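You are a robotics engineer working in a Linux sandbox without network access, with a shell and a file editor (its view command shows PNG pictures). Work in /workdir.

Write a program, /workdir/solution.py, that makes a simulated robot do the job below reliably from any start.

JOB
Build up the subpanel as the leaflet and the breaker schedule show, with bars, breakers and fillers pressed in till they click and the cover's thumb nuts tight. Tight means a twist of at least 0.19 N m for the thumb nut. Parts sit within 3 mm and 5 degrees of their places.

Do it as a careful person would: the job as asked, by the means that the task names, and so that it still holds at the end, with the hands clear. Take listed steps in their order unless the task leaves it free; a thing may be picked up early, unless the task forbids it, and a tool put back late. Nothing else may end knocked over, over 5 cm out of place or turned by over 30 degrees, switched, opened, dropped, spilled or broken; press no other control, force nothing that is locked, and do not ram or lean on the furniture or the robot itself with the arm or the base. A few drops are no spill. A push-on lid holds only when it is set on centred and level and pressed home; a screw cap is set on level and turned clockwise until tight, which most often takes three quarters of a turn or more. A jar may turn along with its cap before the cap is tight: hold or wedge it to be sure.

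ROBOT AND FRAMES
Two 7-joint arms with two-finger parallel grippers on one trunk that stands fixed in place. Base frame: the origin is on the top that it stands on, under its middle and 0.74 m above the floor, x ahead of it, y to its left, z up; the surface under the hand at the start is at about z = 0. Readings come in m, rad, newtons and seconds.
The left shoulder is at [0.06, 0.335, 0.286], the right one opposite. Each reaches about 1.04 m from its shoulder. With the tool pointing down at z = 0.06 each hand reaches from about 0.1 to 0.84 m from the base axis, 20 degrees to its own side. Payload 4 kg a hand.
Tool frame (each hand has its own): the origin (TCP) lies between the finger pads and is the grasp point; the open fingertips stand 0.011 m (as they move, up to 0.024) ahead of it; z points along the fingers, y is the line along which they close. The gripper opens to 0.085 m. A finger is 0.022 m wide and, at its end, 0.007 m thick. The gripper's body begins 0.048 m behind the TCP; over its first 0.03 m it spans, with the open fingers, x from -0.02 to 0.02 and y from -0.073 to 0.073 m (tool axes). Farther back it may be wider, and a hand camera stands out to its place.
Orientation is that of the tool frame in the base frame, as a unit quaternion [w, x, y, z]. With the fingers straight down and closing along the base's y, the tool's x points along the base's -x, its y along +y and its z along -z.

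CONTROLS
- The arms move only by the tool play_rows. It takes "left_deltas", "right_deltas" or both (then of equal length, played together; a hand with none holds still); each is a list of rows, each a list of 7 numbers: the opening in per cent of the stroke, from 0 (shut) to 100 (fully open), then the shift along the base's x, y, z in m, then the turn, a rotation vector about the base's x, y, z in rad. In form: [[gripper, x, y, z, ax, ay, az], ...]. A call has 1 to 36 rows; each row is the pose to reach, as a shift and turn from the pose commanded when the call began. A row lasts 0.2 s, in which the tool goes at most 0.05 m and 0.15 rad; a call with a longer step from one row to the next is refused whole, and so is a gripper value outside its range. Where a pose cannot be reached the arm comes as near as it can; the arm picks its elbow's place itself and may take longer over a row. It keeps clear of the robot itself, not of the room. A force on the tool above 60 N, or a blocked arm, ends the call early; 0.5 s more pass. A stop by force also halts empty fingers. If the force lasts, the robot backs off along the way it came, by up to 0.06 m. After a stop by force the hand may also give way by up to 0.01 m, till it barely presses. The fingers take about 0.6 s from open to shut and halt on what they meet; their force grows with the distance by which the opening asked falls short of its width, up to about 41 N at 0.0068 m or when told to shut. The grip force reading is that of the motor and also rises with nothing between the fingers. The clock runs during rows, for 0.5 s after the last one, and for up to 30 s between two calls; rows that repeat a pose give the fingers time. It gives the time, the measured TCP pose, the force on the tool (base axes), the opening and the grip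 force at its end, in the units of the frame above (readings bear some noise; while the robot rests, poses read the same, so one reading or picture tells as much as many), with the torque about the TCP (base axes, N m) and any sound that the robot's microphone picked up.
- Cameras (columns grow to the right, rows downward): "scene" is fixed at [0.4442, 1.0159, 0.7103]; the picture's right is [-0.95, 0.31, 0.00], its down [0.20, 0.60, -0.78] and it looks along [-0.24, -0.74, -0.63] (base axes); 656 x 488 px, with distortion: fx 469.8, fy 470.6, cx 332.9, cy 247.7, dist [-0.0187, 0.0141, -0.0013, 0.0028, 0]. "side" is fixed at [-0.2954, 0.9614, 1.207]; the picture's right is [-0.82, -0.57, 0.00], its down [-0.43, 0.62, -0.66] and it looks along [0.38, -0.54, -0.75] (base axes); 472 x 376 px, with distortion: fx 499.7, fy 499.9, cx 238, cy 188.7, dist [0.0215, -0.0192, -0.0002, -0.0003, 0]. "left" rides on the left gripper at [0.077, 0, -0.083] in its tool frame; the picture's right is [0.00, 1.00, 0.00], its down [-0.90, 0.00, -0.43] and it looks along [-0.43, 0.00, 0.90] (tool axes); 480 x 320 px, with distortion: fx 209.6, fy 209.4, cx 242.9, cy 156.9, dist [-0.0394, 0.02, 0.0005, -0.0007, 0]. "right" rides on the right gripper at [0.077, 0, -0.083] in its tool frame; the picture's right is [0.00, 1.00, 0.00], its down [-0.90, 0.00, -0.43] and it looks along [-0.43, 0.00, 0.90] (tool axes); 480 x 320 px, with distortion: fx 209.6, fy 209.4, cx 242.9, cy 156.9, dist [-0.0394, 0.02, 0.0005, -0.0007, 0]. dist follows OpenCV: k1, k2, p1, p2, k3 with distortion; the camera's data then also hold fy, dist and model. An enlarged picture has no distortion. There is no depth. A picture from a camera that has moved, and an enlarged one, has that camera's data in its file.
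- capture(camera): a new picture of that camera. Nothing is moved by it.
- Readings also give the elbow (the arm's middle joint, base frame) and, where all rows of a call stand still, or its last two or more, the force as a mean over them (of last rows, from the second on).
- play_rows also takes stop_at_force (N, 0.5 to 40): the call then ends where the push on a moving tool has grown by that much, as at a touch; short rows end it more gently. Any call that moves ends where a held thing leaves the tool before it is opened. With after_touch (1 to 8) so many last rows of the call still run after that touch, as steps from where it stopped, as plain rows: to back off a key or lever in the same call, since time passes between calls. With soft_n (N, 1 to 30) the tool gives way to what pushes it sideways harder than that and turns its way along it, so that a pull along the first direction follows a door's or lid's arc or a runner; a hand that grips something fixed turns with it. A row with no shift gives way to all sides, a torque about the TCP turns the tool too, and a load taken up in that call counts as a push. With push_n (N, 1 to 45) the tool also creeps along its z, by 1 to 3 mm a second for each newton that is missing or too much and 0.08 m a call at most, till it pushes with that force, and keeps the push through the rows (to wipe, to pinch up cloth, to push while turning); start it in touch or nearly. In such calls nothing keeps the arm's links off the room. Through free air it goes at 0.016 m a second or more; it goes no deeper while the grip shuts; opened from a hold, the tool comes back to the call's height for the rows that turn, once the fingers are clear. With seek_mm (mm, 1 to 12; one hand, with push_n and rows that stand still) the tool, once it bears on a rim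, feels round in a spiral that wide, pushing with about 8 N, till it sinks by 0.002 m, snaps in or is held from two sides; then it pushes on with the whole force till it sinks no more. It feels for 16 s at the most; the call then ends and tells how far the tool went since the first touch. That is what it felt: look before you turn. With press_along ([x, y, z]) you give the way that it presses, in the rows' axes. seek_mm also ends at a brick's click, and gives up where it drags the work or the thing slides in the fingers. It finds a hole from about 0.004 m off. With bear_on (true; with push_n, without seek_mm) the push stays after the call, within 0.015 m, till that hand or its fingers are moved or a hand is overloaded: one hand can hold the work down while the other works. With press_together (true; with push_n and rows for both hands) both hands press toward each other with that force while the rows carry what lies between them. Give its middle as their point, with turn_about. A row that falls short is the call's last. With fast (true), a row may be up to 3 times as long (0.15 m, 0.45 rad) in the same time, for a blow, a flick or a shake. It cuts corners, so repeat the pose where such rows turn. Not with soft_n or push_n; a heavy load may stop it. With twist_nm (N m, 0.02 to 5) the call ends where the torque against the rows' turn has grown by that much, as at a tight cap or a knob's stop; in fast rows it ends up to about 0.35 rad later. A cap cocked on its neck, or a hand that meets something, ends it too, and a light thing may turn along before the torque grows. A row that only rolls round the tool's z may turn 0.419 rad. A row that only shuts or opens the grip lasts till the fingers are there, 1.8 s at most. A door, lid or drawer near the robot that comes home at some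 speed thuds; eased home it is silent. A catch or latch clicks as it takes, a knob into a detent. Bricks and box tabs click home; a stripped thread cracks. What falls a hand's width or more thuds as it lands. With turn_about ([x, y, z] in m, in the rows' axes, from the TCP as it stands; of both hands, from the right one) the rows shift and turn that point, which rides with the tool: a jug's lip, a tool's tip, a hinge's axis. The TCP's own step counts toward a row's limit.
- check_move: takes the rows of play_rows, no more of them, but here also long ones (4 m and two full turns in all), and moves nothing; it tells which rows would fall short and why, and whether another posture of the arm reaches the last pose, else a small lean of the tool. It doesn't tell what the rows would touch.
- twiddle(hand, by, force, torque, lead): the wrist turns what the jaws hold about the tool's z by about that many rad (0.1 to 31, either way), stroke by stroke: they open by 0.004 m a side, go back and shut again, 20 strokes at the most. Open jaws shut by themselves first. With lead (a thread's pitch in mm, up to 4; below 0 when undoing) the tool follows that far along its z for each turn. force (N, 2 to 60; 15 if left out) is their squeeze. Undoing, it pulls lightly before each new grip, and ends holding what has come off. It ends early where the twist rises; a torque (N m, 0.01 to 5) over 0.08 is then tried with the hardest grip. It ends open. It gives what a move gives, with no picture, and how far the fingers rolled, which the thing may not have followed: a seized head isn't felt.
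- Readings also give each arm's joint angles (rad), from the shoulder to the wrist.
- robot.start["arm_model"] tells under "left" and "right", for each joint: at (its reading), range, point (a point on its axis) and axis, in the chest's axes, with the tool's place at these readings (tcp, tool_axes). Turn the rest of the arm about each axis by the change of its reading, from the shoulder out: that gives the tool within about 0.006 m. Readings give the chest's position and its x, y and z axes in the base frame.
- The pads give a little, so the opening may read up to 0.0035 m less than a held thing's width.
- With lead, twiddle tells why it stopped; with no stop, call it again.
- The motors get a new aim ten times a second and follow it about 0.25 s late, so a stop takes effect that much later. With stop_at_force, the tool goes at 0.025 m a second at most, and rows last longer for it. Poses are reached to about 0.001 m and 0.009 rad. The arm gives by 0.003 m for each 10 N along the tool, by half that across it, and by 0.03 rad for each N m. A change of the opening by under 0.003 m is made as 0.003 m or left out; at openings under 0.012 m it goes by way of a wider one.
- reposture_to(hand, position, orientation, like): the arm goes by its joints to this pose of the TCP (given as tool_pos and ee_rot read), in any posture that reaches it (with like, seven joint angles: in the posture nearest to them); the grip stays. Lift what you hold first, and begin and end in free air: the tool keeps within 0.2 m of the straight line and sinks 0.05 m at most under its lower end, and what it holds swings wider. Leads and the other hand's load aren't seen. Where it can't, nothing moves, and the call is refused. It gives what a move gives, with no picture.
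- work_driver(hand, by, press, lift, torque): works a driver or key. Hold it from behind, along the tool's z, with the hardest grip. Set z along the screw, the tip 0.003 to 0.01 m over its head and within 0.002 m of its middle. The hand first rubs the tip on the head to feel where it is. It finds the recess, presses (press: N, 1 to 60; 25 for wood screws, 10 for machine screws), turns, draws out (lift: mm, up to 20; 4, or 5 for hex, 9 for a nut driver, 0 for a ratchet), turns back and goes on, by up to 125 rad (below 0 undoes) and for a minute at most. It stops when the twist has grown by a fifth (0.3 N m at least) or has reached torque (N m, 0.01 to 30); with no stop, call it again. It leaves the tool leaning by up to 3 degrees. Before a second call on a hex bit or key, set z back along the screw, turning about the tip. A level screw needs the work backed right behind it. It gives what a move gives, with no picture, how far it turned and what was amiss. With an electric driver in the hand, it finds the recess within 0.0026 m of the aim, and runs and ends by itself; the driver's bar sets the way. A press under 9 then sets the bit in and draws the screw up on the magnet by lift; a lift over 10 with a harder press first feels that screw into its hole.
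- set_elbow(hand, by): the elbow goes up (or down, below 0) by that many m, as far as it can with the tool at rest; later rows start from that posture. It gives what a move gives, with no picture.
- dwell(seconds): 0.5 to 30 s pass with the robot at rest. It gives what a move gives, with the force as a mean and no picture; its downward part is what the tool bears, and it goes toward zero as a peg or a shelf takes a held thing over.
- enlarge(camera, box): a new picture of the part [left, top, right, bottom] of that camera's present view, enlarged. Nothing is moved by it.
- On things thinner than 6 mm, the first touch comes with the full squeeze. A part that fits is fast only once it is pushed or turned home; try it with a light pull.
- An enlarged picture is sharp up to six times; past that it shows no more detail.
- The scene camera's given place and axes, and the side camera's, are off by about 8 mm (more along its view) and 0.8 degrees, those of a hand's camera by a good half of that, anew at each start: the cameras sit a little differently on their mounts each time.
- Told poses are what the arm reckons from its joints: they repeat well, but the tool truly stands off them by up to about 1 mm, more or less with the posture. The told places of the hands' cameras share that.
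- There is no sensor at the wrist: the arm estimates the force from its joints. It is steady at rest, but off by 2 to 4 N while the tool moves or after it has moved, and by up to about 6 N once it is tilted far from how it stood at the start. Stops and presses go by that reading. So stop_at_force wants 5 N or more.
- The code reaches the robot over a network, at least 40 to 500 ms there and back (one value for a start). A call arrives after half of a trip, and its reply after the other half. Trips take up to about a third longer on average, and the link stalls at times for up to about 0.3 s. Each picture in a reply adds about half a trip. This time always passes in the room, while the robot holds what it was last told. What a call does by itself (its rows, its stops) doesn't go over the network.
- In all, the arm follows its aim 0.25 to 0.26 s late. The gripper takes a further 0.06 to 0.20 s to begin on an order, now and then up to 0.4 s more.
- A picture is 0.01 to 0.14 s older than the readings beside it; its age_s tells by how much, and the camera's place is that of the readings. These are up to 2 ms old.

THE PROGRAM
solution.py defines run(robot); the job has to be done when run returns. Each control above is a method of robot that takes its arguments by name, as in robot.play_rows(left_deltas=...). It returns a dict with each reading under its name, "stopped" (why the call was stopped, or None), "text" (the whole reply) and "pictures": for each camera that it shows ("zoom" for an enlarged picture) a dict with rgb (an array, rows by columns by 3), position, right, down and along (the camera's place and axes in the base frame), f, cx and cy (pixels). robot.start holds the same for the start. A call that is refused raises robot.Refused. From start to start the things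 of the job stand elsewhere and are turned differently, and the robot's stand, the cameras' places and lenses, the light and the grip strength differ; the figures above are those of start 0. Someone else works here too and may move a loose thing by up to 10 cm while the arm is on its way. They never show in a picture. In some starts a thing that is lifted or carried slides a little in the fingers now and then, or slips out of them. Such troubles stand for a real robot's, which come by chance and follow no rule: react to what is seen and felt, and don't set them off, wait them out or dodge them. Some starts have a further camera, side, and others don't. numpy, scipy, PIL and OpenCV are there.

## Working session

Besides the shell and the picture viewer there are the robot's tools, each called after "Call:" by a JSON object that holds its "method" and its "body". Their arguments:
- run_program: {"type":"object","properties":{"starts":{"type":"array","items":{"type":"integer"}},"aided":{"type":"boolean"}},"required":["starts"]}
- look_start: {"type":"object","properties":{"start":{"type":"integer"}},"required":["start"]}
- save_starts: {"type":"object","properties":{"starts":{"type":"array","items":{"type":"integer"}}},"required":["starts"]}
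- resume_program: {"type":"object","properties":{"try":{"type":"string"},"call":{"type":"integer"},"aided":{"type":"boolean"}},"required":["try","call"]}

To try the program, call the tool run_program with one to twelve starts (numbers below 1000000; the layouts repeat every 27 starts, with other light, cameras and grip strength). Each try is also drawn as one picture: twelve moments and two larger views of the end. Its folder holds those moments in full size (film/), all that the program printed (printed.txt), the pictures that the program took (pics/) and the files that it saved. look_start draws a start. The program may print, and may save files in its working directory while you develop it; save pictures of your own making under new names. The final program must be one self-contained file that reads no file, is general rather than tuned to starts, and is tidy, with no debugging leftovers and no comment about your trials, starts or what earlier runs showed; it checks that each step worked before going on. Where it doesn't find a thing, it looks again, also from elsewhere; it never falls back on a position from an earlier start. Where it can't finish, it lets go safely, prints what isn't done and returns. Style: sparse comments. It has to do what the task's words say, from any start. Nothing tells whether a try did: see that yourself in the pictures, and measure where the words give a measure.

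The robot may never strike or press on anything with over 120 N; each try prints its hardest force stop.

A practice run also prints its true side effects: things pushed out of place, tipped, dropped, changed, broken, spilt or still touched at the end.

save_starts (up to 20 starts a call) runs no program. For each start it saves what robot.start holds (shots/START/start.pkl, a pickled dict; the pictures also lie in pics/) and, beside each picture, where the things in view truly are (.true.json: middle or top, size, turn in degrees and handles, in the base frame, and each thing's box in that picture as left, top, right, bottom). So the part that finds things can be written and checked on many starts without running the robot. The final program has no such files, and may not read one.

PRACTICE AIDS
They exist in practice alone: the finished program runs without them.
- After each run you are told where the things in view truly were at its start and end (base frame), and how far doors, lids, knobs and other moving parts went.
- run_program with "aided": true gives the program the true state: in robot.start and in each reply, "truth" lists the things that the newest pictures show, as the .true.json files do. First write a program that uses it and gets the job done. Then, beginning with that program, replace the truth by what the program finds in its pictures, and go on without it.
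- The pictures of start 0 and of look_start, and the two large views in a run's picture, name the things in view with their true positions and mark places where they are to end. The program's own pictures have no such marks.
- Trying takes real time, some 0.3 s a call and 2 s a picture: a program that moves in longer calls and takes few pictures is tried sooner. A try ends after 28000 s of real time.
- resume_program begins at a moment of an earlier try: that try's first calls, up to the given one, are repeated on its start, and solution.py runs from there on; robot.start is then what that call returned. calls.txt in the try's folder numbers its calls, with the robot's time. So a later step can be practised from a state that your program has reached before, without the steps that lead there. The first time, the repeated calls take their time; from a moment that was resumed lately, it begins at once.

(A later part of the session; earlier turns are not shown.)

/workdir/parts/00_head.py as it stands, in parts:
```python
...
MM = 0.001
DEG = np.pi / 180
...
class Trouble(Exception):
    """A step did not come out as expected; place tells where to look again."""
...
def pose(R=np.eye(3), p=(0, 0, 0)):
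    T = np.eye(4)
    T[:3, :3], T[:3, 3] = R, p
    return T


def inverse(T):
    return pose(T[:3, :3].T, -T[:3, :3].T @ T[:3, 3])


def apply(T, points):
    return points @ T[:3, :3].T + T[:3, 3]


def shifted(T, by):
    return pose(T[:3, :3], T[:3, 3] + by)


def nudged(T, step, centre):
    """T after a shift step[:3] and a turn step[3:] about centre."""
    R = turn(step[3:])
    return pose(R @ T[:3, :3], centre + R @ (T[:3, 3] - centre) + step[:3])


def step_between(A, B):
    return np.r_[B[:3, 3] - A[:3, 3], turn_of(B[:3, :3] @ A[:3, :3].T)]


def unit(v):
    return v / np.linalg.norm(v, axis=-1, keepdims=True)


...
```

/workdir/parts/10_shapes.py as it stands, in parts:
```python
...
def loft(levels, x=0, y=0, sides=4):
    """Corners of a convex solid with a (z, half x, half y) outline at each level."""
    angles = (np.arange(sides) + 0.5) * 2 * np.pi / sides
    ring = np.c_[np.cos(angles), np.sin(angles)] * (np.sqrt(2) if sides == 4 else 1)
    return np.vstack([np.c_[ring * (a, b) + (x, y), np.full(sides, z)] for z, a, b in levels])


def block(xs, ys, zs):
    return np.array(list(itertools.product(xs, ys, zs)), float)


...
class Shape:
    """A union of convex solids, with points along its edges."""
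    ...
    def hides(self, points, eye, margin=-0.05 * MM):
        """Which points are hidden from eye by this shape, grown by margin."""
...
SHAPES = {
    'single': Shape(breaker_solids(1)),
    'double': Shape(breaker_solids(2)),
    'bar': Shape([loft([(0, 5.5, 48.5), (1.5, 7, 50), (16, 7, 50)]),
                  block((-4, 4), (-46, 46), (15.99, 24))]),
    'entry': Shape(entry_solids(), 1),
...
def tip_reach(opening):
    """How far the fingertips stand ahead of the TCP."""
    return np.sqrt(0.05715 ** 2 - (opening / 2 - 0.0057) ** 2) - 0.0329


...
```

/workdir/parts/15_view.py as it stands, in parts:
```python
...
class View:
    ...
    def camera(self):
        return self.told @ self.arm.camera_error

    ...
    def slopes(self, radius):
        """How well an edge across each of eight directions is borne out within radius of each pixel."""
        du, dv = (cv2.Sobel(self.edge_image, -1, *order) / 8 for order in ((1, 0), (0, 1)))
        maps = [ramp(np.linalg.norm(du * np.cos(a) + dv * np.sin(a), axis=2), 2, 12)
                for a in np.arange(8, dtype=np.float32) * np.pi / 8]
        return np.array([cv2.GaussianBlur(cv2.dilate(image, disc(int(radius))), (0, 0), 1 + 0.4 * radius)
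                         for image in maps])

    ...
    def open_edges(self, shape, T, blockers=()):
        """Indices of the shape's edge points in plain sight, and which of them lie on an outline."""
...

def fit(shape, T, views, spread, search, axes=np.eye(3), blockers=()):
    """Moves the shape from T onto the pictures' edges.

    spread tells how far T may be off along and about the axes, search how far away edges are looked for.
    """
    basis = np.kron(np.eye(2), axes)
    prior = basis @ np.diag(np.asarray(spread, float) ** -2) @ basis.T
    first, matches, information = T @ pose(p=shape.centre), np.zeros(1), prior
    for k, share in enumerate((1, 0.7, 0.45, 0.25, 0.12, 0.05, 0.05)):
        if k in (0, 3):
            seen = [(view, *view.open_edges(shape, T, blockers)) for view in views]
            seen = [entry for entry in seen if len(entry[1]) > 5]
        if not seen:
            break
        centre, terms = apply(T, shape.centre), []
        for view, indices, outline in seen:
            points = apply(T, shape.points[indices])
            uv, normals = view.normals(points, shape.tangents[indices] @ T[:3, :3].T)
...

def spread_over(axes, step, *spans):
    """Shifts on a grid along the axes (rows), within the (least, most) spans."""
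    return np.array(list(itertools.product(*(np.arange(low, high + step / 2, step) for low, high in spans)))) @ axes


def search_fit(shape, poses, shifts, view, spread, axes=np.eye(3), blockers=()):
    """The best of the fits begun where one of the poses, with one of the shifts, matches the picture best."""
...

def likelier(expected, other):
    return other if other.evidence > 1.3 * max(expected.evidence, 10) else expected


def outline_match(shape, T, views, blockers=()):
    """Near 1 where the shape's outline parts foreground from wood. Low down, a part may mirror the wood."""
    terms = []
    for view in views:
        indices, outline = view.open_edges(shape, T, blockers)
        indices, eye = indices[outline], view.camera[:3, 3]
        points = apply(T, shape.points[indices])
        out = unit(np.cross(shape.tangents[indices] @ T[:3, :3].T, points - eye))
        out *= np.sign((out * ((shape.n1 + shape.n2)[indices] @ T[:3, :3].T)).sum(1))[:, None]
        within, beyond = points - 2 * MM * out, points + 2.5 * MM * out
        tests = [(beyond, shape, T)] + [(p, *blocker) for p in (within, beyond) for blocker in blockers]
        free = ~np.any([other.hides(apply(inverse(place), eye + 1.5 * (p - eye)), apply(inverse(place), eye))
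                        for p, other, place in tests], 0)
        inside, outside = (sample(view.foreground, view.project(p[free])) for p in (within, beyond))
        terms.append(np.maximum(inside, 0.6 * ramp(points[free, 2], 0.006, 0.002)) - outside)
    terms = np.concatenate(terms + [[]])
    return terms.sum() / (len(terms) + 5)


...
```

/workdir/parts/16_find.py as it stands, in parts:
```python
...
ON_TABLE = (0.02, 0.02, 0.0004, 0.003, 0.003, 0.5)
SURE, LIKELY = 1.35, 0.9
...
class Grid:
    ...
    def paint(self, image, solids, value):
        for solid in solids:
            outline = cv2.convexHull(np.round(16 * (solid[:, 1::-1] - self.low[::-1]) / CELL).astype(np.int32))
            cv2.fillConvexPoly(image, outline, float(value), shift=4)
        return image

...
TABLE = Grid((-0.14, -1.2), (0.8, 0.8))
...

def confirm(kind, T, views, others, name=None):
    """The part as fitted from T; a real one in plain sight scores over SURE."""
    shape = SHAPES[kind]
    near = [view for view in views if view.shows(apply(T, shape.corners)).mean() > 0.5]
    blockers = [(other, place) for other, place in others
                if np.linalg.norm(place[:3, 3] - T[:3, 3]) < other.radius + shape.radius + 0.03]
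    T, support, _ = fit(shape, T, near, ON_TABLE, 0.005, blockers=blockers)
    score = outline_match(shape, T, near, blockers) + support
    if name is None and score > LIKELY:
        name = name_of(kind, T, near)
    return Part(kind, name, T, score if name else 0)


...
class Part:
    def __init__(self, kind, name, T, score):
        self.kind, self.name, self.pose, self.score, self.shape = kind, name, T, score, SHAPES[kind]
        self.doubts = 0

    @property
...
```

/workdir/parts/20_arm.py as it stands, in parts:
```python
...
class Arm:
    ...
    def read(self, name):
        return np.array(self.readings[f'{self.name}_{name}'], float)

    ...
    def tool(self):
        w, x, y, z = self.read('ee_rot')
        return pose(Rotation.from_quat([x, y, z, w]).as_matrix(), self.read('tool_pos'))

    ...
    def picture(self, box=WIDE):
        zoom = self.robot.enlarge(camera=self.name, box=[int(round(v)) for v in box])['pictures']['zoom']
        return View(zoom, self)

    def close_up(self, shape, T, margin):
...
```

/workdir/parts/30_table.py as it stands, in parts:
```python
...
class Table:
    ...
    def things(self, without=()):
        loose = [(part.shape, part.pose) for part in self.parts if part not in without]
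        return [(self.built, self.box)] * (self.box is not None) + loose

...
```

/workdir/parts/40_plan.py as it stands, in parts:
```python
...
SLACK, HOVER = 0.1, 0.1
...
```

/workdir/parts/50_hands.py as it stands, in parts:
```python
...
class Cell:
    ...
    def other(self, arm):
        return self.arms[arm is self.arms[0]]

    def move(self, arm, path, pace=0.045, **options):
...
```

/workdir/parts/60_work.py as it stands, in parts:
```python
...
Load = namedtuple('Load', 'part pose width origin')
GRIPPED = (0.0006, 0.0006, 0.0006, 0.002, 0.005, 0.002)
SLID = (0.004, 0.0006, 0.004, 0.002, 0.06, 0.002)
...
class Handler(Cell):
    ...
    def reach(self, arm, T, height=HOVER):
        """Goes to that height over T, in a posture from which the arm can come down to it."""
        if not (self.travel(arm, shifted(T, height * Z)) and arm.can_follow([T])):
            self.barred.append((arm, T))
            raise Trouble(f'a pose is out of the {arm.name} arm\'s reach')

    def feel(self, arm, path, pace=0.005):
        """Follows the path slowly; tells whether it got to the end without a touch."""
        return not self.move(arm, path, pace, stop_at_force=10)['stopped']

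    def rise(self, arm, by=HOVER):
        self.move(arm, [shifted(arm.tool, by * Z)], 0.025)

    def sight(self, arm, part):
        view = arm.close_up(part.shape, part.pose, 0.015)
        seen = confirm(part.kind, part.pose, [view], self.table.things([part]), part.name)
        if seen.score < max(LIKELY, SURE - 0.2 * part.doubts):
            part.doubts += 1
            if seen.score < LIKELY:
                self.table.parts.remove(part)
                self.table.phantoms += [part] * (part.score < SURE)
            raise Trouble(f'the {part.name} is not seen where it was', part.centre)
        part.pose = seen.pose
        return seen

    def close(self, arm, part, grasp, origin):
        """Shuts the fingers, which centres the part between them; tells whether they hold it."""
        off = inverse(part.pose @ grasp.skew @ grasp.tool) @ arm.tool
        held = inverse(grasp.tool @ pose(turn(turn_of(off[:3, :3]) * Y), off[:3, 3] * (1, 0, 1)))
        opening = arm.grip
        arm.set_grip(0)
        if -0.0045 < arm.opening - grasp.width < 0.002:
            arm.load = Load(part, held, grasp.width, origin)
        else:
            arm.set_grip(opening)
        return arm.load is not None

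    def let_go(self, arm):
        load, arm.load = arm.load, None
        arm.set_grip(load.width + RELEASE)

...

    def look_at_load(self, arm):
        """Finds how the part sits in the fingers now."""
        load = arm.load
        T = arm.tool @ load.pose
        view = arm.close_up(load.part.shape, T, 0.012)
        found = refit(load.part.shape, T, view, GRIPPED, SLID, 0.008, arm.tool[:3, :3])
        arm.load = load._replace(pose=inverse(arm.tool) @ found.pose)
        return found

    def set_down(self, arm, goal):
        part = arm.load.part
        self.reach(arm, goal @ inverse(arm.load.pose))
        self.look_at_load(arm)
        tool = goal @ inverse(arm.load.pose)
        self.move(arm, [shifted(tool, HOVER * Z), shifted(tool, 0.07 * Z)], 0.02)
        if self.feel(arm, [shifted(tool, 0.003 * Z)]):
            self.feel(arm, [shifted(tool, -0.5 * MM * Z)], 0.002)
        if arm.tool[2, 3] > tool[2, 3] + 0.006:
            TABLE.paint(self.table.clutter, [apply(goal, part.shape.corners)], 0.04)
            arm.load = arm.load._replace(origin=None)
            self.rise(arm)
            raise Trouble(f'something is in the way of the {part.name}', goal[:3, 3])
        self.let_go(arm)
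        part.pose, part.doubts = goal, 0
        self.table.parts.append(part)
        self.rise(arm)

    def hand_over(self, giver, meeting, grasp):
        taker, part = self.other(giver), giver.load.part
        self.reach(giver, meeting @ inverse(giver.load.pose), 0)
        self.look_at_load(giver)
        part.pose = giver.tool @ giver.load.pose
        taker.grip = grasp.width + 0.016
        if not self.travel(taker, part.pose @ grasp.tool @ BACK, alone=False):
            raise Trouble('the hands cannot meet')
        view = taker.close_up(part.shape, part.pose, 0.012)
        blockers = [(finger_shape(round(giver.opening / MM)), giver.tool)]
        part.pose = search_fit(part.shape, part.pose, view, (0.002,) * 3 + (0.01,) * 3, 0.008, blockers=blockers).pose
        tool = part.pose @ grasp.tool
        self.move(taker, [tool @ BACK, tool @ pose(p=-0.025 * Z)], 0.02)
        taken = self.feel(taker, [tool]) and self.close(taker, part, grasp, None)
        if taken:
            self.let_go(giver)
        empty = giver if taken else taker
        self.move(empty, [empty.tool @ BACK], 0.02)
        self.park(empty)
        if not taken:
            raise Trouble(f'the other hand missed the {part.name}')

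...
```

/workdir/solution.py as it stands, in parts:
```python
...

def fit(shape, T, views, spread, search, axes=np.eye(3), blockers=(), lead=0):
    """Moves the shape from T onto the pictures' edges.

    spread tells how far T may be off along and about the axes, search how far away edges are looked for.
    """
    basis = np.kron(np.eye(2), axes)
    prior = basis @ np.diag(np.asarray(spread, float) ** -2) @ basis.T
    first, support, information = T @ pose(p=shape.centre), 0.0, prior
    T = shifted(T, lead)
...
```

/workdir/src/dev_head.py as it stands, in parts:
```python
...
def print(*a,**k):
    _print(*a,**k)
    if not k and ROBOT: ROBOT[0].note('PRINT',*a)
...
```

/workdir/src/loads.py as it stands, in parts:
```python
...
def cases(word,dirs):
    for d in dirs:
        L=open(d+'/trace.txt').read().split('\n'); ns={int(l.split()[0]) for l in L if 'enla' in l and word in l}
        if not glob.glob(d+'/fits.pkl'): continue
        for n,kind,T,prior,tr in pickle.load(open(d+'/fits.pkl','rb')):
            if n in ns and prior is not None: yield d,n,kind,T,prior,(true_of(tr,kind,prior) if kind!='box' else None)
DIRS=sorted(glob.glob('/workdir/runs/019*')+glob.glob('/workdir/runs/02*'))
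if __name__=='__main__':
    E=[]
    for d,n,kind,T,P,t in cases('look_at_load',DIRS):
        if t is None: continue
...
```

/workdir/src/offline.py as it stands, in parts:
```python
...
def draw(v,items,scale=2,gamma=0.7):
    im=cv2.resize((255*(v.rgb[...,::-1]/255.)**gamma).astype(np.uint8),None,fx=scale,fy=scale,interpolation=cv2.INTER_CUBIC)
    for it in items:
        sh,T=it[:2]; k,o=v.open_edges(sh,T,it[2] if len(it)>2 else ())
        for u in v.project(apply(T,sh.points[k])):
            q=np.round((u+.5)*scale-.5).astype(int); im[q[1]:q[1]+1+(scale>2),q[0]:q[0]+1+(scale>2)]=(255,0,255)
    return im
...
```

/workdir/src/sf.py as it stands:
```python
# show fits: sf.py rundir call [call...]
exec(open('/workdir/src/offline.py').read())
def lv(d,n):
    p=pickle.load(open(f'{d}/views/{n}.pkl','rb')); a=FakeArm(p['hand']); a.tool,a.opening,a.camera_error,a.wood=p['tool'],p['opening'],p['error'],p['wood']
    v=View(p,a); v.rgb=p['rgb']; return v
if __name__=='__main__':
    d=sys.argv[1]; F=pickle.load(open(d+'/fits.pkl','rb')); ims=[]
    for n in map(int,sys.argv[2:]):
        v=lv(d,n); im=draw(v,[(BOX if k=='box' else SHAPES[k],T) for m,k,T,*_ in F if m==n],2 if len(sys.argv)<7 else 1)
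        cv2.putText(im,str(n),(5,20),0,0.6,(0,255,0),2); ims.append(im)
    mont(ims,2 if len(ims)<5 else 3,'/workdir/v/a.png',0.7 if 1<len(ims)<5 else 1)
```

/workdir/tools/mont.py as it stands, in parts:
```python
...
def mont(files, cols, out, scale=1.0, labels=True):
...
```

View /workdir/v/a.png

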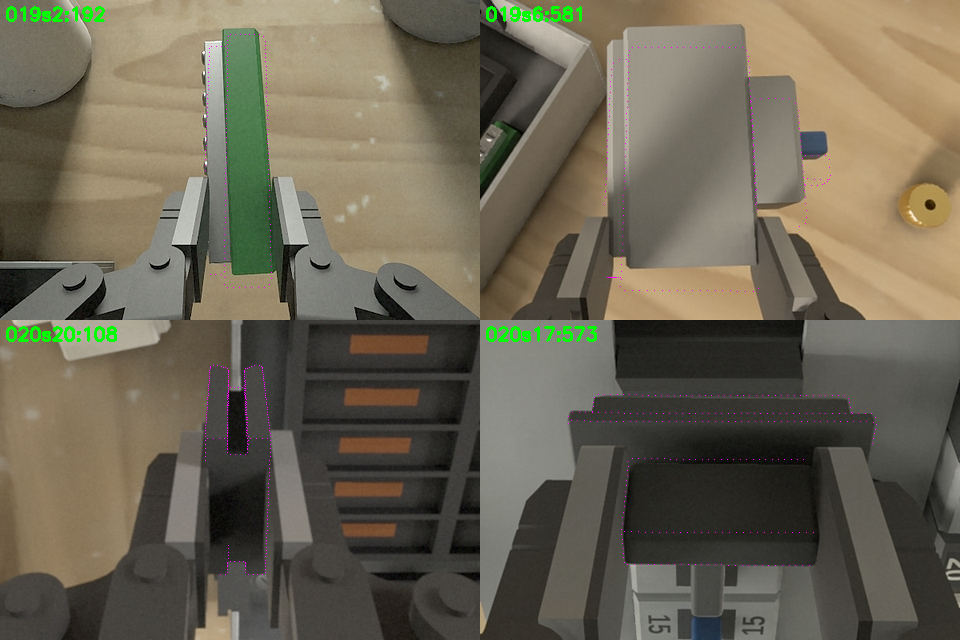

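```bash
cd /workdir && python3 - <<'EOF'
s=open('parts/15_view.py').read()
s=s.replace('''def likelier(expected, other):
    return other if other.evidence > 1.3 * max(expected.evidence, 10) else expected
''','''def likelier(expected, other, odds=1.3):
    return other if other.evidence > odds * max(expected.evidence, 10) else expected
''')
open('parts/15_view.py','w').write(s)
EOF
cat > src/t9.py <<'EOF'
exec(open('/workdir/src/loads.py').read().split("if __name__=='__main__':\n    E")[0])
GRIPPED=(0.001,0.0006,0.001,0.004,0.006,0.015); 
def load_fit(shape,T,v):
    R=v.tool[:3,:3]; near=best=wide=fit(shape,T,[v],GRIPPED,0.003,R)
    if near.support<0.85:
        wide=search_fit(shape,[T],spread_over(R.T[::2],0.001,(-0.009,0.009),(-0.003,0.012)),v,GRIPPED,R); best=likelier(near,wide,1.2)
    if best.support<0.5:
        tip=apply(v.tool,(tip_reach(v.opening)-0.004)*Z)
        poses=[nudged(shifted(T,d*R[:,2]),np.r_[0,0,0,a*DEG*R[:,1]],tip) for d in (0,0.005,0.01) for a in range(-36,37,4)]
        wide=search_fit(shape,poses,spread_over(R.T[::2],0.001,(-0.004,0.004),(-0.002,0.002)),v,np.array(GRIPPED)*3,R); best=likelier(best,wide,2)
    return best,near,wide
rng=np.random.default_rng(0); E=[]; t0=time.time(); S=[]
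for d,n,kind,T,P,t in cases('look_at_load',DIRS):
    if t is None or np.linalg.norm(t['centre']-apply(P,SHAPES[kind].centre))>0.05 or (d[-2:]=='21' and n>690): continue
    v=lv(d,n); sh=SHAPES[kind]
    if len(sys.argv)>1: P=shifted(P,-rng.uniform(0.003,0.009)*v.tool[:3,2])
    f,a,b=load_fit(sh,P,v); e=(t['centre']-apply(f.pose,sh.centre))*1000; dt=t['tilt']-np.degrees(np.arccos(min(1,f.pose[2,2]))); E.append(e); S.append(f.support)
    if np.linalg.norm(e)>3.5 or abs(dt)>3 or (f is not a and len(sys.argv)<2): print(d[-10:],n,kind,e.round(0),round(dt),'near %.2f %.0f wide %.2f %.0f'%(a.support,a.evidence,b.support,b.evidence),f is a,(step_between(inverse(v.tool)@P,inverse(v.tool)@b.pose)*np.repeat([1000,57.3],3)).round(0))
print(len(E),np.std(E,0),time.time()-t0,np.percentile(S,[0,2,10,50]))
EOF
python3 src/t9.py & python3 src/t9.py x > /tmp/b.txt; wait; echo; cat /tmp/b.txt
```

```text
19_start12 99 entry [-1.  0.  1.] 1 near 0.58 91 wide 0.79 133 False [-1. -0.  5.  0.  0. -0.]
19_start12 117 filler [-4. -3.  2.] 5 near 0.58 89 wide 0.76 149 False [-1. -0.  6.  0. -0. -0.]
019_start2 192 bar [ 0.  1. -1.] -4 near 0.84 79 wide 0.84 81 True [ 3. -2.  4.  0.  0. -4.]
019_start2 640 nut [ 3. -1.  5.] 0 near 0.66 32 wide 0.83 48 False [-4. -0.  6. -0. -0. -0.]
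019_start6 281 double [ 1. -0.  1.] -3 near 0.46 42 wide 0.64 96 False [ 2. -1.  2.  0.  4.  0.]
20_start14 146 bar [3. 7. 6.] 1 near 0.60 67 wide 0.82 115 False [-4.  0.  9.  0. -0. -0.]
20_start14 194 double [-1. -0.  2.] 0 near 0.59 82 wide 0.69 107 False [-1.  1.  2. -0.  0. -0.]
20_start14 277 single [-1. -1. -0.] 0 near 0.71 95 wide 0.84 125 False [ 0. -1. -0. -0. -0.  0.]
20_start15 154 bar [4. 6. 5.] 0 near 0.66 94 wide 0.82 113 False [-5.  0.  8.  0. -0. -0.]
20_start15 511 single [0. 0. 1.] 0 near 0.47 29 wide 0.76 81 False [-1.  1.  4.  0. -0. -0.]
20_start15 529 single [0. 0. 1.] 0 near 0.20 -18 wide 0.82 106 False [15.  0. 20. -1. 28.  1.]
20_start16 145 bar [1. 1. 1.] -1 near 0.70 70 wide 0.84 94 False [-4.  1.  2.  0. -0.  1.]
20_start16 235 bar [-0. -0. -2.] 4 near 0.60 38 wide 0.50 25 True [ 2.  1. -3.  0.  0. -0.]
20_start17 277 single [-1. -1. -1.] 0 near 0.66 86 wide 0.93 152 False [ 1. -0.  0.  0.  0. -0.]
20_start17 538 filler [-0.  2.  2.] 0 near 0.59 59 wide 0.78 97 False [-1.  1.  3.  0.  0. -0.]
20_start17 573 filler [1. 3. 6.] -36 near 0.48 46 wide 0.63 95 False [-10.  -1.   5.   0. -37.   0.]
20_start20 108 entry [-2. -0. -3.] 1 near 0.60 91 wide 0.54 66 True [-9. -1. 12. -0. -0. -0.]
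20_start20 405 single [ 0. -1.  4.] -1 near 0.55 26 wide 0.86 71 False [-4.  0.  6. -0. -0.  0.]
20_start20 440 double [-2. -1.  1.] 0 near 0.55 65 wide 0.62 83 False [-2. -0.  3. -0.  0.  0.]
20_start21 472 single [ 1. -0.  2.] 0 near 0.64 67 wide 0.72 84 False [1. 1. 2. 0. 0. 0.]
20_start21 561 single [ 1. -0.  1.] 0 near 0.56 52 wide 0.77 95 False [ 2.  1.  1.  0. -0. -0.]
20_start21 597 single [ 1. -1.  0.] 0 near 0.51 40 wide 0.99 130 False [ 0. -0.  0. -0.  0.  0.]
225 [0.91 0.96 1.08] 36.75731325149536 [0.52 0.59 0.66 0.8 ]

19_start12 117 filler [-4. -3.  2.] 5 near 0.28 -7 wide 0.76 148 False [-1. -0.  9.  0. -0. -0.]
019_start2 192 bar [ 0.  1. -0.] -4 near 0.21 -12 wide 0.85 81 False [ 3. -2. 12.  0.  0. -4.]
019_start2 218 bar [ 2. -1.  5.] 0 near 0.75 47 wide 0.71 56 False [-2. -1.  8. -0.  0. -0.]
019_start2 622 filler [-1.  1. -4.] 0 near 0.58 72 wide 0.63 94 False [ 2. -1.  1. -0.  0. -0.]
019_start6 109 entry [ 1. -0. -9.] 0 near 0.47 40 wide 0.55 61 True [  0.   0.   2.  -0. -12.   2.]
019_start6 146 entry [ 1.  1. -7.] 0 near 0.56 68 wide 0.43 32 True [ 7.  1.  0. -0.  0. -0.]
20_start14 113 bar [-2. -2. -2.] 1 near 0.79 104 wide 0.82 111 True [-3.  1.  9.  0.  0. -0.]
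20_start14 146 bar [-3. -2. -3.] 1 near 0.78 102 wide 0.76 102 True [-2.  0. 11.  0.  0. -0.]
20_start15 154 bar [-2. -2. -3.] 0 near 0.59 76 wide 0.78 127 False [ 2.  0.  3. -0. -0. -0.]
20_start16 94 entry [ 3.  4. -7.] 0 near 0.66 77 wide 0.73 69 True [-9.  1. -3.  0.  0.  0.]
20_start16 127 entry [ 2.  2. -7.] 0 near 0.58 94 wide 0.51 62 True [ 4.  1. -2. -0. -0.  0.]
20_start16 171 bar [ 0.  0. -5.] 3 near 0.70 49 wide 0.70 50 True [-2. -1.  2. -0.  0. -0.]
20_start16 235 bar [ 1. -0. -3.] 4 near 0.33 5 wide 0.57 35 False [ 2.  1.  5.  0.  0. -0.]
20_start17 554 filler [ 0.  1. -4.] 0 near 0.57 64 wide 0.59 69 True [ 1.  0.  3. -0.  0.  0.]
20_start17 573 filler [1. 3. 6.] -36 near 0.50 47 wide 0.64 96 False [-10.  -1.  11.   0. -37.   0.]
20_start18 133 entry [-1. -1. -8.] 0 near 0.68 114 wide 0.46 50 True [ 4. -1.  3. -0.  0.  0.]
20_start19 163 bar [-1.  1. -3.] 0 near 0.74 57 wide 0.80 62 True [-0.  1.  7.  0.  0. -0.]
20_start20 108 entry [-2. -1. -9.] 1 near 0.58 82 wide 0.44 35 True [-9. -1.  8.  0. -0. -1.]
20_start20 130 bar [-0. -3. -2.] 0 near 0.67 61 wide 0.71 69 True [-1.  0.  4.  0.  0. -1.]
20_start20 141 bar [-3. -2. -2.] 0 near 0.35 7 wide 0.67 46 False [ 2. -1.  6. -0.  0.  0.]
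20_start21 664 filler [ 1. -1.  4.] 0 near 0.59 40 wide 0.81 84 False [-1.  1.  6.  0.  0. -1.]
20_start21 685 filler [1. 7. 1.] 1 near 0.46 40 wide 0.70 69 False [-7. -0.  9.  0.  0. -0.]
225 [0.94 1.01 1.85] 40.461965799331665 [0.47 0.57 0.66 0.8 ]
```

```bash
cd /workdir && cat > src/t9.py <<'EOF'
exec(open('/workdir/src/loads.py').read().split("if __name__=='__main__':\n    E")[0])
GRIPPED=(0.0008,0.0006,0.0008,0.004,0.008,0.015); 
SL=[0*Z]+[d*MM*Z for d in (3,6,9,12)]+[d*MM*X for d in (-8,-4,4,8)]
def load_fit(shape,T,v):
    R=v.tool[:3,:3]; F=[fit(shape,shifted(T,R@s),[v],GRIPPED,0.0025,R) for s in SL]
    near=F[0]; wide=max(F,key=lambda f:f.evidence)
    return (wide if wide.evidence>near.evidence*1.1+10 else near),near,wide
rng=np.random.default_rng(0); E=[]; t0=time.time(); S=[]
for d,n,kind,T,P,t in cases('look_at_load',DIRS):
    if t is None or np.linalg.norm(t['centre']-apply(P,SHAPES[kind].centre))>0.05 or (d[-2:]=='21' and n>690): continue
    v=lv(d,n); sh=SHAPES[kind]
    if len(sys.argv)>1: P=shifted(P,-rng.uniform(0.003,0.009)*v.tool[:3,2])
    f,a,b=load_fit(sh,P,v); e=(t['centre']-apply(f.pose,sh.centre))*1000; dt=t['tilt']-np.degrees(np.arccos(min(1,f.pose[2,2]))); E.append(e); S.append(f.support)
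    if np.linalg.norm(e)>3.5 or abs(dt)>3 or (f is not a and len(sys.argv)<2): print(d[-10:],n,kind,e.round(0),round(dt),'near %.2f %.0f wide %.2f %.0f'%(a.support,a.evidence,b.support,b.evidence),f is a,(step_between(inverse(v.tool)@P,inverse(v.tool)@b.pose)*np.repeat([1000,57.3],3)).round(0))
print(len(E),np.std(E,0),time.time()-t0,np.percentile(S,[0,2,10,50]))
EOF
python3 src/t9.py & python3 src/t9.py x > /tmp/b.txt; wait; echo; cat /tmp/b.txt
```

```text
19_start12 99 entry [-1.  1. -1.] 1 near 0.58 88 wide 0.80 138 False [-0. -0.  4. -0.  0. -0.]
19_start12 117 filler [-3. -2.  2.] 5 near 0.50 63 wide 0.75 145 False [-1. -0.  5.  0. -0. -0.]
019_start2 192 bar [0. 1. 0.] -4 near 0.69 54 wide 0.86 77 False [ 2. -2.  4.  0.  0. -4.]
019_start2 467 double [ 0. -1.  1.] 0 near 0.68 115 wide 0.79 146 False [-2.  0.  1.  0.  0.  0.]
019_start6 251 double [ 0. -1.  1.] 0 near 0.68 115 wide 0.81 154 False [ 1.  0.  2. -0.  0. -0.]
019_start6 281 double [ 0.  0. -0.] 0 near 0.49 48 wide 0.67 95 False [-0. -0.  1.  0.  0. -0.]
019_start6 581 single [ 1. -0. -1.] 1 near 0.49 39 wide 0.74 96 False [ 2. -1.  1.  0. -0. -2.]
20_start14 113 bar [1. 4. 2.] 1 near 0.56 56 wide 0.79 105 False [-1.  1.  5.  0. -0. -1.]
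20_start14 146 bar [1. 5. 4.] 1 near 0.61 68 wide 0.74 97 False [-2.  0.  6.  0.  0. -0.]
20_start14 178 double [0. 1. 1.] 1 near 0.67 73 wide 0.79 97 False [-2. -1.  1. -0.  0.  0.]
20_start14 194 double [-1. -0.  0.] 1 near 0.58 77 wide 0.82 143 False [-1.  1. -0. -0. -0. -0.]
20_start14 213 single [0. 1. 1.] 1 near 0.62 84 wide 0.68 105 False [-1.  1.  1.  0. -1.  0.]
20_start15 154 bar [-0.  6.  5.] 0 near 0.66 96 wide 0.77 126 False [-0.  0.  9. -0. -0. -0.]
20_start15 511 single [0. 0. 0.] 0 near 0.55 43 wide 0.76 82 False [-1.  1.  4.  0. -0. -0.]
20_start15 529 single [ 5.  8. -2.] 27 near 0.20 -19 wide 0.22 -16 True [ 1. -0.  9. -0. -0.  1.]
20_start16 127 entry [2. 1. 0.] 0 near 0.65 104 wide 0.79 142 False [ 0.  1.  3.  0. -0. -0.]
20_start16 145 bar [1. 1. 1.] -1 near 0.62 57 wide 0.83 91 False [-3.  1.  2.  0. -0.  1.]
20_start16 235 bar [-0. -0. -2.] 4 near 0.57 35 wide 0.66 45 True [-1.  2.  5.  0.  0.  0.]
20_start16 253 double [1. 1. 1.] 1 near 0.60 60 wide 0.76 93 False [-0.  0.  5.  0.  0.  0.]
20_start17 277 single [-1. -1. -1.] 0 near 0.74 107 wide 0.94 154 False [ 1. -0.  0.  0.  0. -0.]
20_start17 538 filler [0. 2. 2.] 0 near 0.60 61 wide 0.78 97 False [-2.  1.  3.  0.  0. -0.]
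20_start20 108 entry [-2. -2.  1.] 1 near 0.58 83 wide 0.76 137 False [-1. -1.  5. -0.  0.  0.]
20_start20 299 single [-1. -0.  1.] 0 near 0.56 54 wide 0.66 71 False [-0.  1.  1.  0.  0.  0.]
20_start20 352 single [-1.  1.  3.] 1 near 0.67 44 wide 0.81 61 False [-2. -1.  1. -0. -0. -0.]
20_start20 477 single [-1. -2. -0.] 0 near 0.10 -27 wide 0.67 73 False [ 1. -0.  5. -0.  1. -0.]
20_start21 273 double [ 0. -0.  2.] 0 near 0.74 120 wide 0.87 156 False [-2. -1.  2. -0.  0.  0.]
20_start21 561 single [1. 0. 1.] 0 near 0.56 53 wide 0.66 73 False [ 2.  1.  0.  0.  0. -0.]
225 [0.86 1.08 0.88] 44.25142741203308 [0.2  0.54 0.67 0.8 ]

19_start12 117 filler [-3. -2.  2.] 5 near 0.30 1 wide 0.78 154 False [-1. -0.  8.  0. -0. -0.]
019_start2 192 bar [0. 1. 0.] -4 near 0.20 -14 wide 0.83 74 False [ 2. -2. 13.  0.  0. -4.]
019_start2 207 bar [-2. -1. -3.] 0 near 0.52 39 wide 0.68 67 False [ 2.  1.  5.  0. -0. -0.]
019_start2 622 filler [-1.  1. -4.] 0 near 0.63 94 wide 0.63 94 True [ 2. -1.  1. -0.  0. -0.]
019_start6 165 bar [-0. -3. -5.] 1 near 0.60 81 wide 0.72 93 True [-1. -1.  5. -0.  0.  1.]
20_start14 113 bar [-2. -2. -2.] 1 near 0.77 102 wide 0.84 114 True [ 1.  1.  3.  0.  0. -0.]
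20_start14 146 bar [ 0. -3. -4.] 1 near 0.70 84 wide 0.76 98 True [ 3.  0.  0. -0.  0. -0.]
20_start15 210 bar [-1.  0. -4.] 0 near 0.74 48 wide 0.75 49 True [-1.  0.  5.  0.  0. -0.]
20_start15 529 single [ 3.  5. -1.] 27 near 0.14 -31 wide 0.19 -21 False [ 1. -0.  9. -0.  0.  1.]
20_start16 171 bar [ 0.  0. -5.] 3 near 0.68 46 wide 0.74 53 True [-2. -1.  1. -0. -0. -0.]
20_start16 235 bar [-3. -1.  3.] 4 near 0.35 6 wide 0.63 42 False [-1.  2. 11.  0.  0.  0.]
20_start17 554 filler [ 0.  1. -4.] 0 near 0.57 65 wide 0.61 72 True [ 1. -0.  3. -0.  0.  0.]
20_start17 573 filler [ 0. -3. -4.] 1 near 0.50 47 wide 0.50 47 True [ 1. -0.  1. -0.  0.  0.]
20_start20 130 bar [-0. -3. -2.] 0 near 0.69 65 wide 0.72 70 True [-2.  0.  4.  0. -0. -1.]
20_start21 685 filler [ 1. -1. -7.] 1 near 0.51 49 wide 0.51 55 True [ 5.  1.  1.  0. -0.  0.]
225 [0.88 0.9  1.36] 42.137877464294434 [0.19 0.54 0.66 0.8 ]
```

```bash
cd /workdir && cat > src/t10.py <<'EOF'
exec(open('/workdir/src/t9.py').read().split("rng=np")[0])
ims=[]
for d,n,kind,T,P,t in cases('look_at_load',DIRS):
    if (d[-2:],n) in (('14',146),('15',154)):
        v=lv(d,n); f,a,b=load_fit(SHAPES[kind],P,v)
        for q in (a,b): ims.append(draw(v,[(SHAPES[kind],q.pose)],3)[::1,500:1420])
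mont(ims,4,'/workdir/v/a.png',0.42)
EOF
python3 src/t10.py
```

```text
(no output)
```

View /workdir/v/a.png

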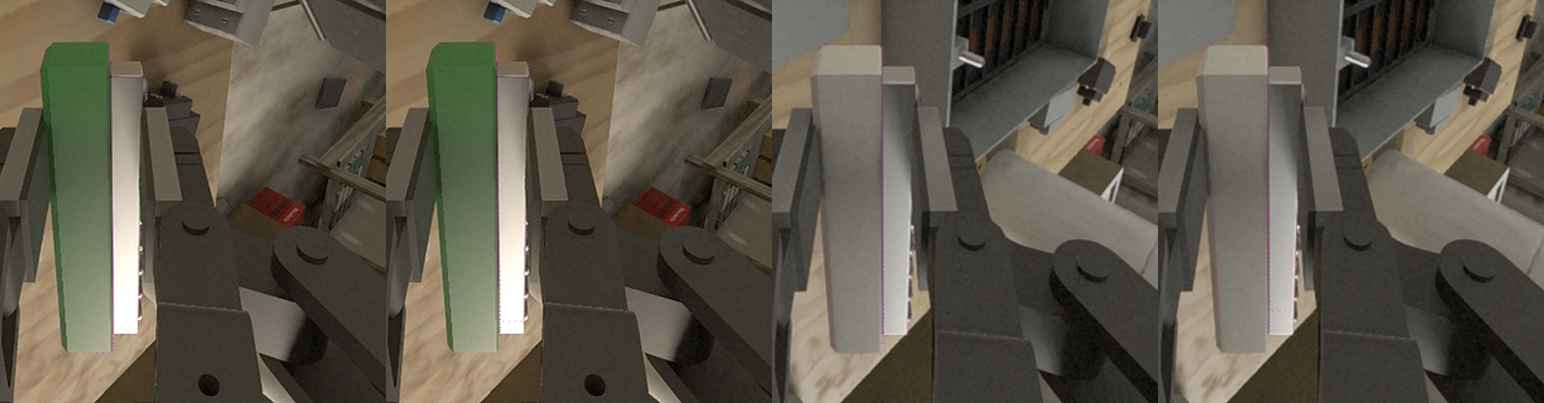

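```bash
cd /workdir && cat > src/t10.py <<'EOF'
exec(open('/workdir/src/t9.py').read().split("rng=np")[0])
C=[(lv(d,n),P) for d,n,kind,T,P,t in cases('look_at_load',DIRS) if kind=='bar']
for top,w,L in ((24,4,46),(23.5,4,46),(23,4,46),(22.5,4,46),(22,4,46),(23,3.5,46),(23,4.5,46),(23,4,45),(23,4,47)):
    sh=Shape([loft([(0, 5.5, 48.5), (1.5, 7, 50), (16, 7, 50)]),block((-w, w), (-L, L), (15.99, top))])
    F=[fit(sh,P,[v],GRIPPED,0.0025,v.tool[:3,:3]) for v,P in C]
    print(top,w,L,np.mean([f.support for f in F]).round(3),np.mean([f.evidence for f in F]).round(1))
EOF
python3 src/t10.py
```

```text
24 4 46 0.768 69.5
23.5 4 46 0.795 75.2
23 4 46 0.741 65.9
22.5 4 46 0.714 61.5
22 4 46 0.693 58.9
23 3.5 46 0.676 62.0
23 4.5 46 0.671 55.9
23 4 45 0.717 62.0
23 4 47 0.702 61.6
```

```bash
cd /workdir && python3 - <<'EOF'
s=open('parts/15_view.py').read()
s=s.replace("def fit(shape, T, views, spread, search, axes=np.eye(3), blockers=()):","def fit(shape, T, views, spread, search, axes=np.eye(3), blockers=(), lead=0):")
s=s.replace("""    first, matches, information = T @ pose(p=shape.centre), np.zeros(1), prior
""","""    first, matches, information = T @ pose(p=shape.centre), np.zeros(1), prior
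    T = shifted(T, lead)
""")
old=s[s.index("def spread_over"):s.index("def outline_match")]
new='''def likeliest(expected, *others):
    """The expected fit, unless another one is clearly better."""
    best = max(others, key=lambda found: found.evidence)
    return best if best.evidence > 1.1 * expected.evidence + 10 else expected


def search_fit(shape, T, view, spread, reach, blockers=()):
    """A fit for when T may be off by up to reach: it is begun from the best shifts in the picture."""
    indices, _ = view.open_edges(shape, T, blockers)
    uv, normals = view.normals(apply(T, shape.points[indices]), shape.tangents[indices] @ T[:3, :3].T)
    directions = np.round(np.arctan2(normals[:, 1], normals[:, 0]) * 8 / np.pi).astype(int) % 8
    pixel = abs(apply(inverse(view.camera), apply(T, shape.centre))[2]) / view.focal
    steps = np.linspace(-reach, reach, 25) / pixel
    shifts = np.stack(np.meshgrid(steps, steps), -1)
    u, v = np.moveaxis(np.clip(np.round(uv + shifts[:, :, None]).astype(int), 0, view.size - 1), -1, 0)
    scores = view.slopes(min(6, 0.3 * (steps[1] - steps[0])))[directions, v, u].sum(2)
    peaks = scores == cv2.dilate(scores, np.ones((3, 3)))
    moves = shifts[peaks][np.argsort(-scores[peaks])[:3]] * pixel @ view.camera[:3, :2].T
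    return max((fit(shape, T, [view], spread, 0.003, blockers=blockers, lead=move) for move in moves),
               key=lambda found: found.evidence)


def refit(shape, T, view, near, far, reach, blockers=()):
    """A fit with the spread near, unless one with the spread far is clearly better."""
    close = fit(shape, T, [view], near, 0.002, blockers=blockers)
    return close if close.support > 0.85 else likeliest(close, search_fit(shape, T, view, far, reach, blockers))


'''
s=s.replace(old,new)
open('parts/15_view.py','w').write(s)
s=open('parts/10_shapes.py').read()
s=s.replace("(15.99, 24))]),","(15.99, 23.5))]),")
open('parts/10_shapes.py','w').write(s)
s=open('parts/16_find.py').read()
s=s.replace("""    T, support, _ = fit(shape, T, near, ON_TABLE, 0.005, blockers=blockers)
""","""    T, support, *_ = fit(shape, T, near, ON_TABLE, 0.005, blockers=blockers)
""")
open('parts/16_find.py','w').write(s)
EOF
cat > src/t10.py <<'EOF'
exec(open('/workdir/src/loads.py').read().split("if __name__=='__main__':\n    E")[0])
R=[]
for d,n,kind,T,P,t in cases('<sight',DIRS):
    v=lv(d,n); sh=SHAPES[kind]
    a=fit(sh,P,[v],ON_TABLE,0.005); f=likeliest(a,search_fit(sh,P,v,ON_TABLE,0.014)); o=outline_match(sh,f.pose,[v])
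    e=(t['centre']-apply(f.pose,sh.centre))*1000 if t else np.zeros(3)
    R.append((f.support,o))
    if f.support<0.62 or o<0.6 or f is not a or np.linalg.norm(e)>4: print(d[-10:],n,kind,'%.2f %.2f'%(f.support,o),f is a,round(a.support,2),e.round(0))
print(len(R),np.percentile(R,[2,10,50],axis=0))
EOF
python3 src/t10.py
```

```text
19_start12 110 filler 0.55 0.95 True 0.55 [-0.  1.  1.]
19_start12 125 entry 0.03 0.18 False 0.02 [297. 118.  27.]
19_start12 152 entry 0.03 0.07 True 0.03 [276. -23.  27.]
019_start2 346 single 0.83 0.96 False 0.53 [-0. -0. -0.]
019_start2 654 nut 0.67 0.93 True 0.67 [ 55. 598.  64.]
019_start6 158 bar 0.61 0.88 True 0.61 [-1.  1. -0.]
019_start6 226 bar 0.58 0.88 True 0.58 [1. 1. 0.]
019_start6 486 double 0.78 0.42 True 0.78 [ 0. -1. -0.]
019_start6 493 double 0.85 0.42 True 0.85 [ 0. -1. -0.]
019_start6 589 single 0.83 0.95 False 0.63 [ 1.  0. -0.]
20_start14 106 bar 0.62 0.90 True 0.62 [ 0. -1. -0.]
20_start14 168 double 0.58 0.92 True 0.58 [1. 1. 1.]
20_start14 507 double 0.80 0.52 True 0.8 [0. 1. 1.]
20_start14 514 double 0.78 0.51 True 0.78 [0. 1. 1.]
20_start14 694 filler 0.57 0.91 False 0.46 [1. 2. 1.]
20_start14 713 nut 0.79 0.93 False 0.65 [ 0. -1.  1.]
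20_start14 736 nut 0.69 0.93 True 0.69 [209. 260.  63.]
20_start15 372 single 0.76 0.96 False 0.65 [ 0. -1.  1.]
20_start17 547 filler 0.61 0.98 True 0.61 [ 0. -0.  1.]
20_start17 566 filler 0.56 0.98 True 0.56 [-1.  0.  1.]
20_start17 616 nut 0.71 0.88 True 0.71 [-110.  628.   64.]
20_start19 142 bar 0.58 0.81 True 0.58 [-0. -0. -0.]
20_start20 123 bar 0.51 0.94 True 0.51 [ 1.  1. -0.]
20_start20 191 bar 0.57 0.95 True 0.57 [-1. -2.  0.]
20_start20 209 double 0.73 0.54 True 0.73 [-1. -0.  1.]
20_start20 216 double 0.66 0.55 False 0.55 [-1. -1.  1.]
20_start20 226 double 0.70 0.55 True 0.7 [-1. -1.  1.]
20_start20 381 single 0.53 0.48 True 0.53 [-2. -1.  0.]
20_start20 388 single 0.56 0.51 True 0.56 [-2. -0. -0.]
20_start20 398 single 0.55 0.50 True 0.55 [-2. -0. -0.]
20_start21 147 bar 0.59 0.84 True 0.59 [ 1.  1. -0.]
20_start21 229 bar 0.47 0.91 True 0.47 [ 1.  0. -0.]
20_start21 483 double 0.64 0.45 True 0.64 [ 1. -1.  0.]
20_start21 490 double 0.68 0.45 True 0.68 [ 1. -1.  1.]
20_start21 497 double 0.69 0.42 True 0.69 [ 1. -1.  1.]
235 [[0.54 0.44]
 [0.65 0.73]
 [0.78 0.93]]
```

```bash
cd /workdir && python3 - <<'EOF'
s=open('parts/60_work.py').read()
old=s[s.index("GRIPPED ="):s.index("BACK =")]
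s=s.replace(old,"GRIPPED = (0.0008, 0.0006, 0.0008, 0.004, 0.008, 0.015)\n")
old=s[s.index("    def sight("):s.index("    def close(")]
new='''    def sight(self, arm, part):
        view, others = arm.close_up(part.shape, part.pose, 0.02), self.table.things([part])
        found = refit(part.shape, part.pose, view, ON_TABLE, ON_TABLE, 0.014, neighbours(part.shape, part.pose, others))
        seen = confirm(part.kind, found.pose, [view], others, part.name)
        if seen.score < LIKELY:
            self.table.parts.remove(part)
            if part.score < SURE:
                self.table.phantoms.append(part)
            raise Trouble(f'the {part.name} is not where it was', part.centre)
        part.pose = seen.pose
        return seen

'''
s=s.replace(old,new)
s=s.replace('''        self.table.parts.remove(part)
        self.rise(arm)

    def look_at_load''','''        self.table.parts.remove(part)
        local = inverse(self.table.box) @ part.pose
        if self.table.built.hides(apply(local, part.shape.points), 10 * Z, 2 * MM).any():
            outward = unit((part.centre - self.table.box[:3, 3]) * (1, 1, 0))
            self.feel(arm, [shifted(arm.tool, 0.01 * outward + MM * Z)])
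        self.rise(arm)

    def look_at_load''')
old=s[s.index("    def look_at_load("):s.index("    def hand_over(")]
new='''    def look_at_load(self, arm):
        """Finds how the part sits in the fingers, along which it may have slid; tells whether it was made out."""
        load, axes = arm.load, arm.tool[:3, :3]
        T = arm.tool @ load.pose
        view = arm.close_up(load.part.shape, T, 0.012)
        found = likeliest(*(fit(load.part.shape, shifted(T, slide * MM * axes[:, 2]), [view], GRIPPED, 0.0025, axes)
                            for slide in (0, 3, 6, 9, 12, -3)))
        if found.support > 0.4:
            arm.load = load._replace(pose=inverse(arm.tool) @ found.pose)
        return found.support > 0.4

    def set_down(self, arm, goal):
        part = arm.load.part
        self.reach(arm, goal @ inverse(arm.load.pose))
        leeway = 0.007 if self.look_at_load(arm) else 0.022
        tool = goal @ inverse(arm.load.pose)
        self.move(arm, [shifted(tool, HOVER * Z), shifted(tool, 0.07 * Z)], 0.02)
        if self.feel(arm, [shifted(tool, 0.003 * Z)]):
            self.feel(arm, [shifted(tool, -0.5 * MM * Z)], 0.002)
        if arm.tool[2, 3] > tool[2, 3] + leeway:
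            TABLE.paint(self.table.clutter, [apply(goal, part.shape.corners)], 0.04)
            arm.load = arm.load._replace(origin=None)
            self.rise(arm)
            raise Trouble(f'something is in the way of the {part.name}', goal[:3, 3])
        self.let_go(arm)
        part.pose = goal
        self.table.parts.append(part)
        self.rise(arm)

'''
s=s.replace(old,new)
s=s.replace("0.008, blockers=blockers).pose","0.008, blockers).pose")
open('parts/60_work.py','w').write(s)
s=open('parts/16_find.py').read()
s=s.replace('''def confirm(kind, T, views, others, name=None):''','''def neighbours(shape, T, things):
    return [(other, place) for other, place in things
            if np.linalg.norm(place[:3, 3] - T[:3, 3]) < other.radius + shape.radius + 0.03]


def confirm(kind, T, views, others, name=None):''')
s=s.replace('''    blockers = [(other, place) for other, place in others
                if np.linalg.norm(place[:3, 3] - T[:3, 3]) < other.radius + shape.radius + 0.03]
''','''    blockers = neighbours(shape, T, others)
''')
s=s.replace("        self.doubts = 0\n","")
open('parts/16_find.py','w').write(s)
EOF
cat src/hm.py; grep -n "choose\|PRINT" runs/020_start18/trace.txt | cut -c1-150; python3 src/hm.py runs/020_start18:1 runs/020_start19:3
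```

```text
# hm.py state.pkl ... -> v/a.png height maps
import sys; args=sys.argv[1:]; sys.argv=sys.argv[:1]
exec(open('/workdir/src/t4.py').read().split("if __name__")[0])
ims=[]
for d in args:
    d,_,k=d.partition(':'); c=cell_of(d,k or 0); tb=c.table
    im=cv2.applyColorMap((np.sqrt(tb.heights().clip(0,0.3)/0.3)*255).astype(np.uint8),cv2.COLORMAP_JET)
    for p in tb.parts:
        r,cc=TABLE.cells(p.centre); cv2.putText(im,p.name[:2],(int(cc)-8,int(r)+4),0,0.4,(255,255,255),1)
    cv2.putText(im,d[-12:],(5,15),0,0.5,(255,255,255),1); ims.append(im)
mont(ims,1,'/workdir/v/a.png',1)
127:    choose ('cable entry', array([ 0.12, -0.07,  0.02]), 'seat', 'right')
153:    choose there is no way to take the cable entry
154:    PRINT Trouble with the cable entry: there is no way to take the cable entry
160:    choose there is no way to take the cable entry
161:    PRINT Trouble with the cable entry: there is no way to take the cable entry
167:    choose there is no way to take the cable entry
168:    PRINT Trouble with the cable entry: there is no way to take the cable entry
174:    choose there is no way to take the cable entry
175:    PRINT Trouble with the cable entry: there is no way to take the cable entry
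181:    choose there is no way to take the cable entry
182:    PRINT Trouble with the cable entry: there is no way to take the cable entry
184:    PRINT Not done: cable entry, neutral bar, ground bar, 60 A breaker, 15 A breaker, 20 A breaker, 10 A breaker, 20 A breaker, 30 A breaker, 15 A
```

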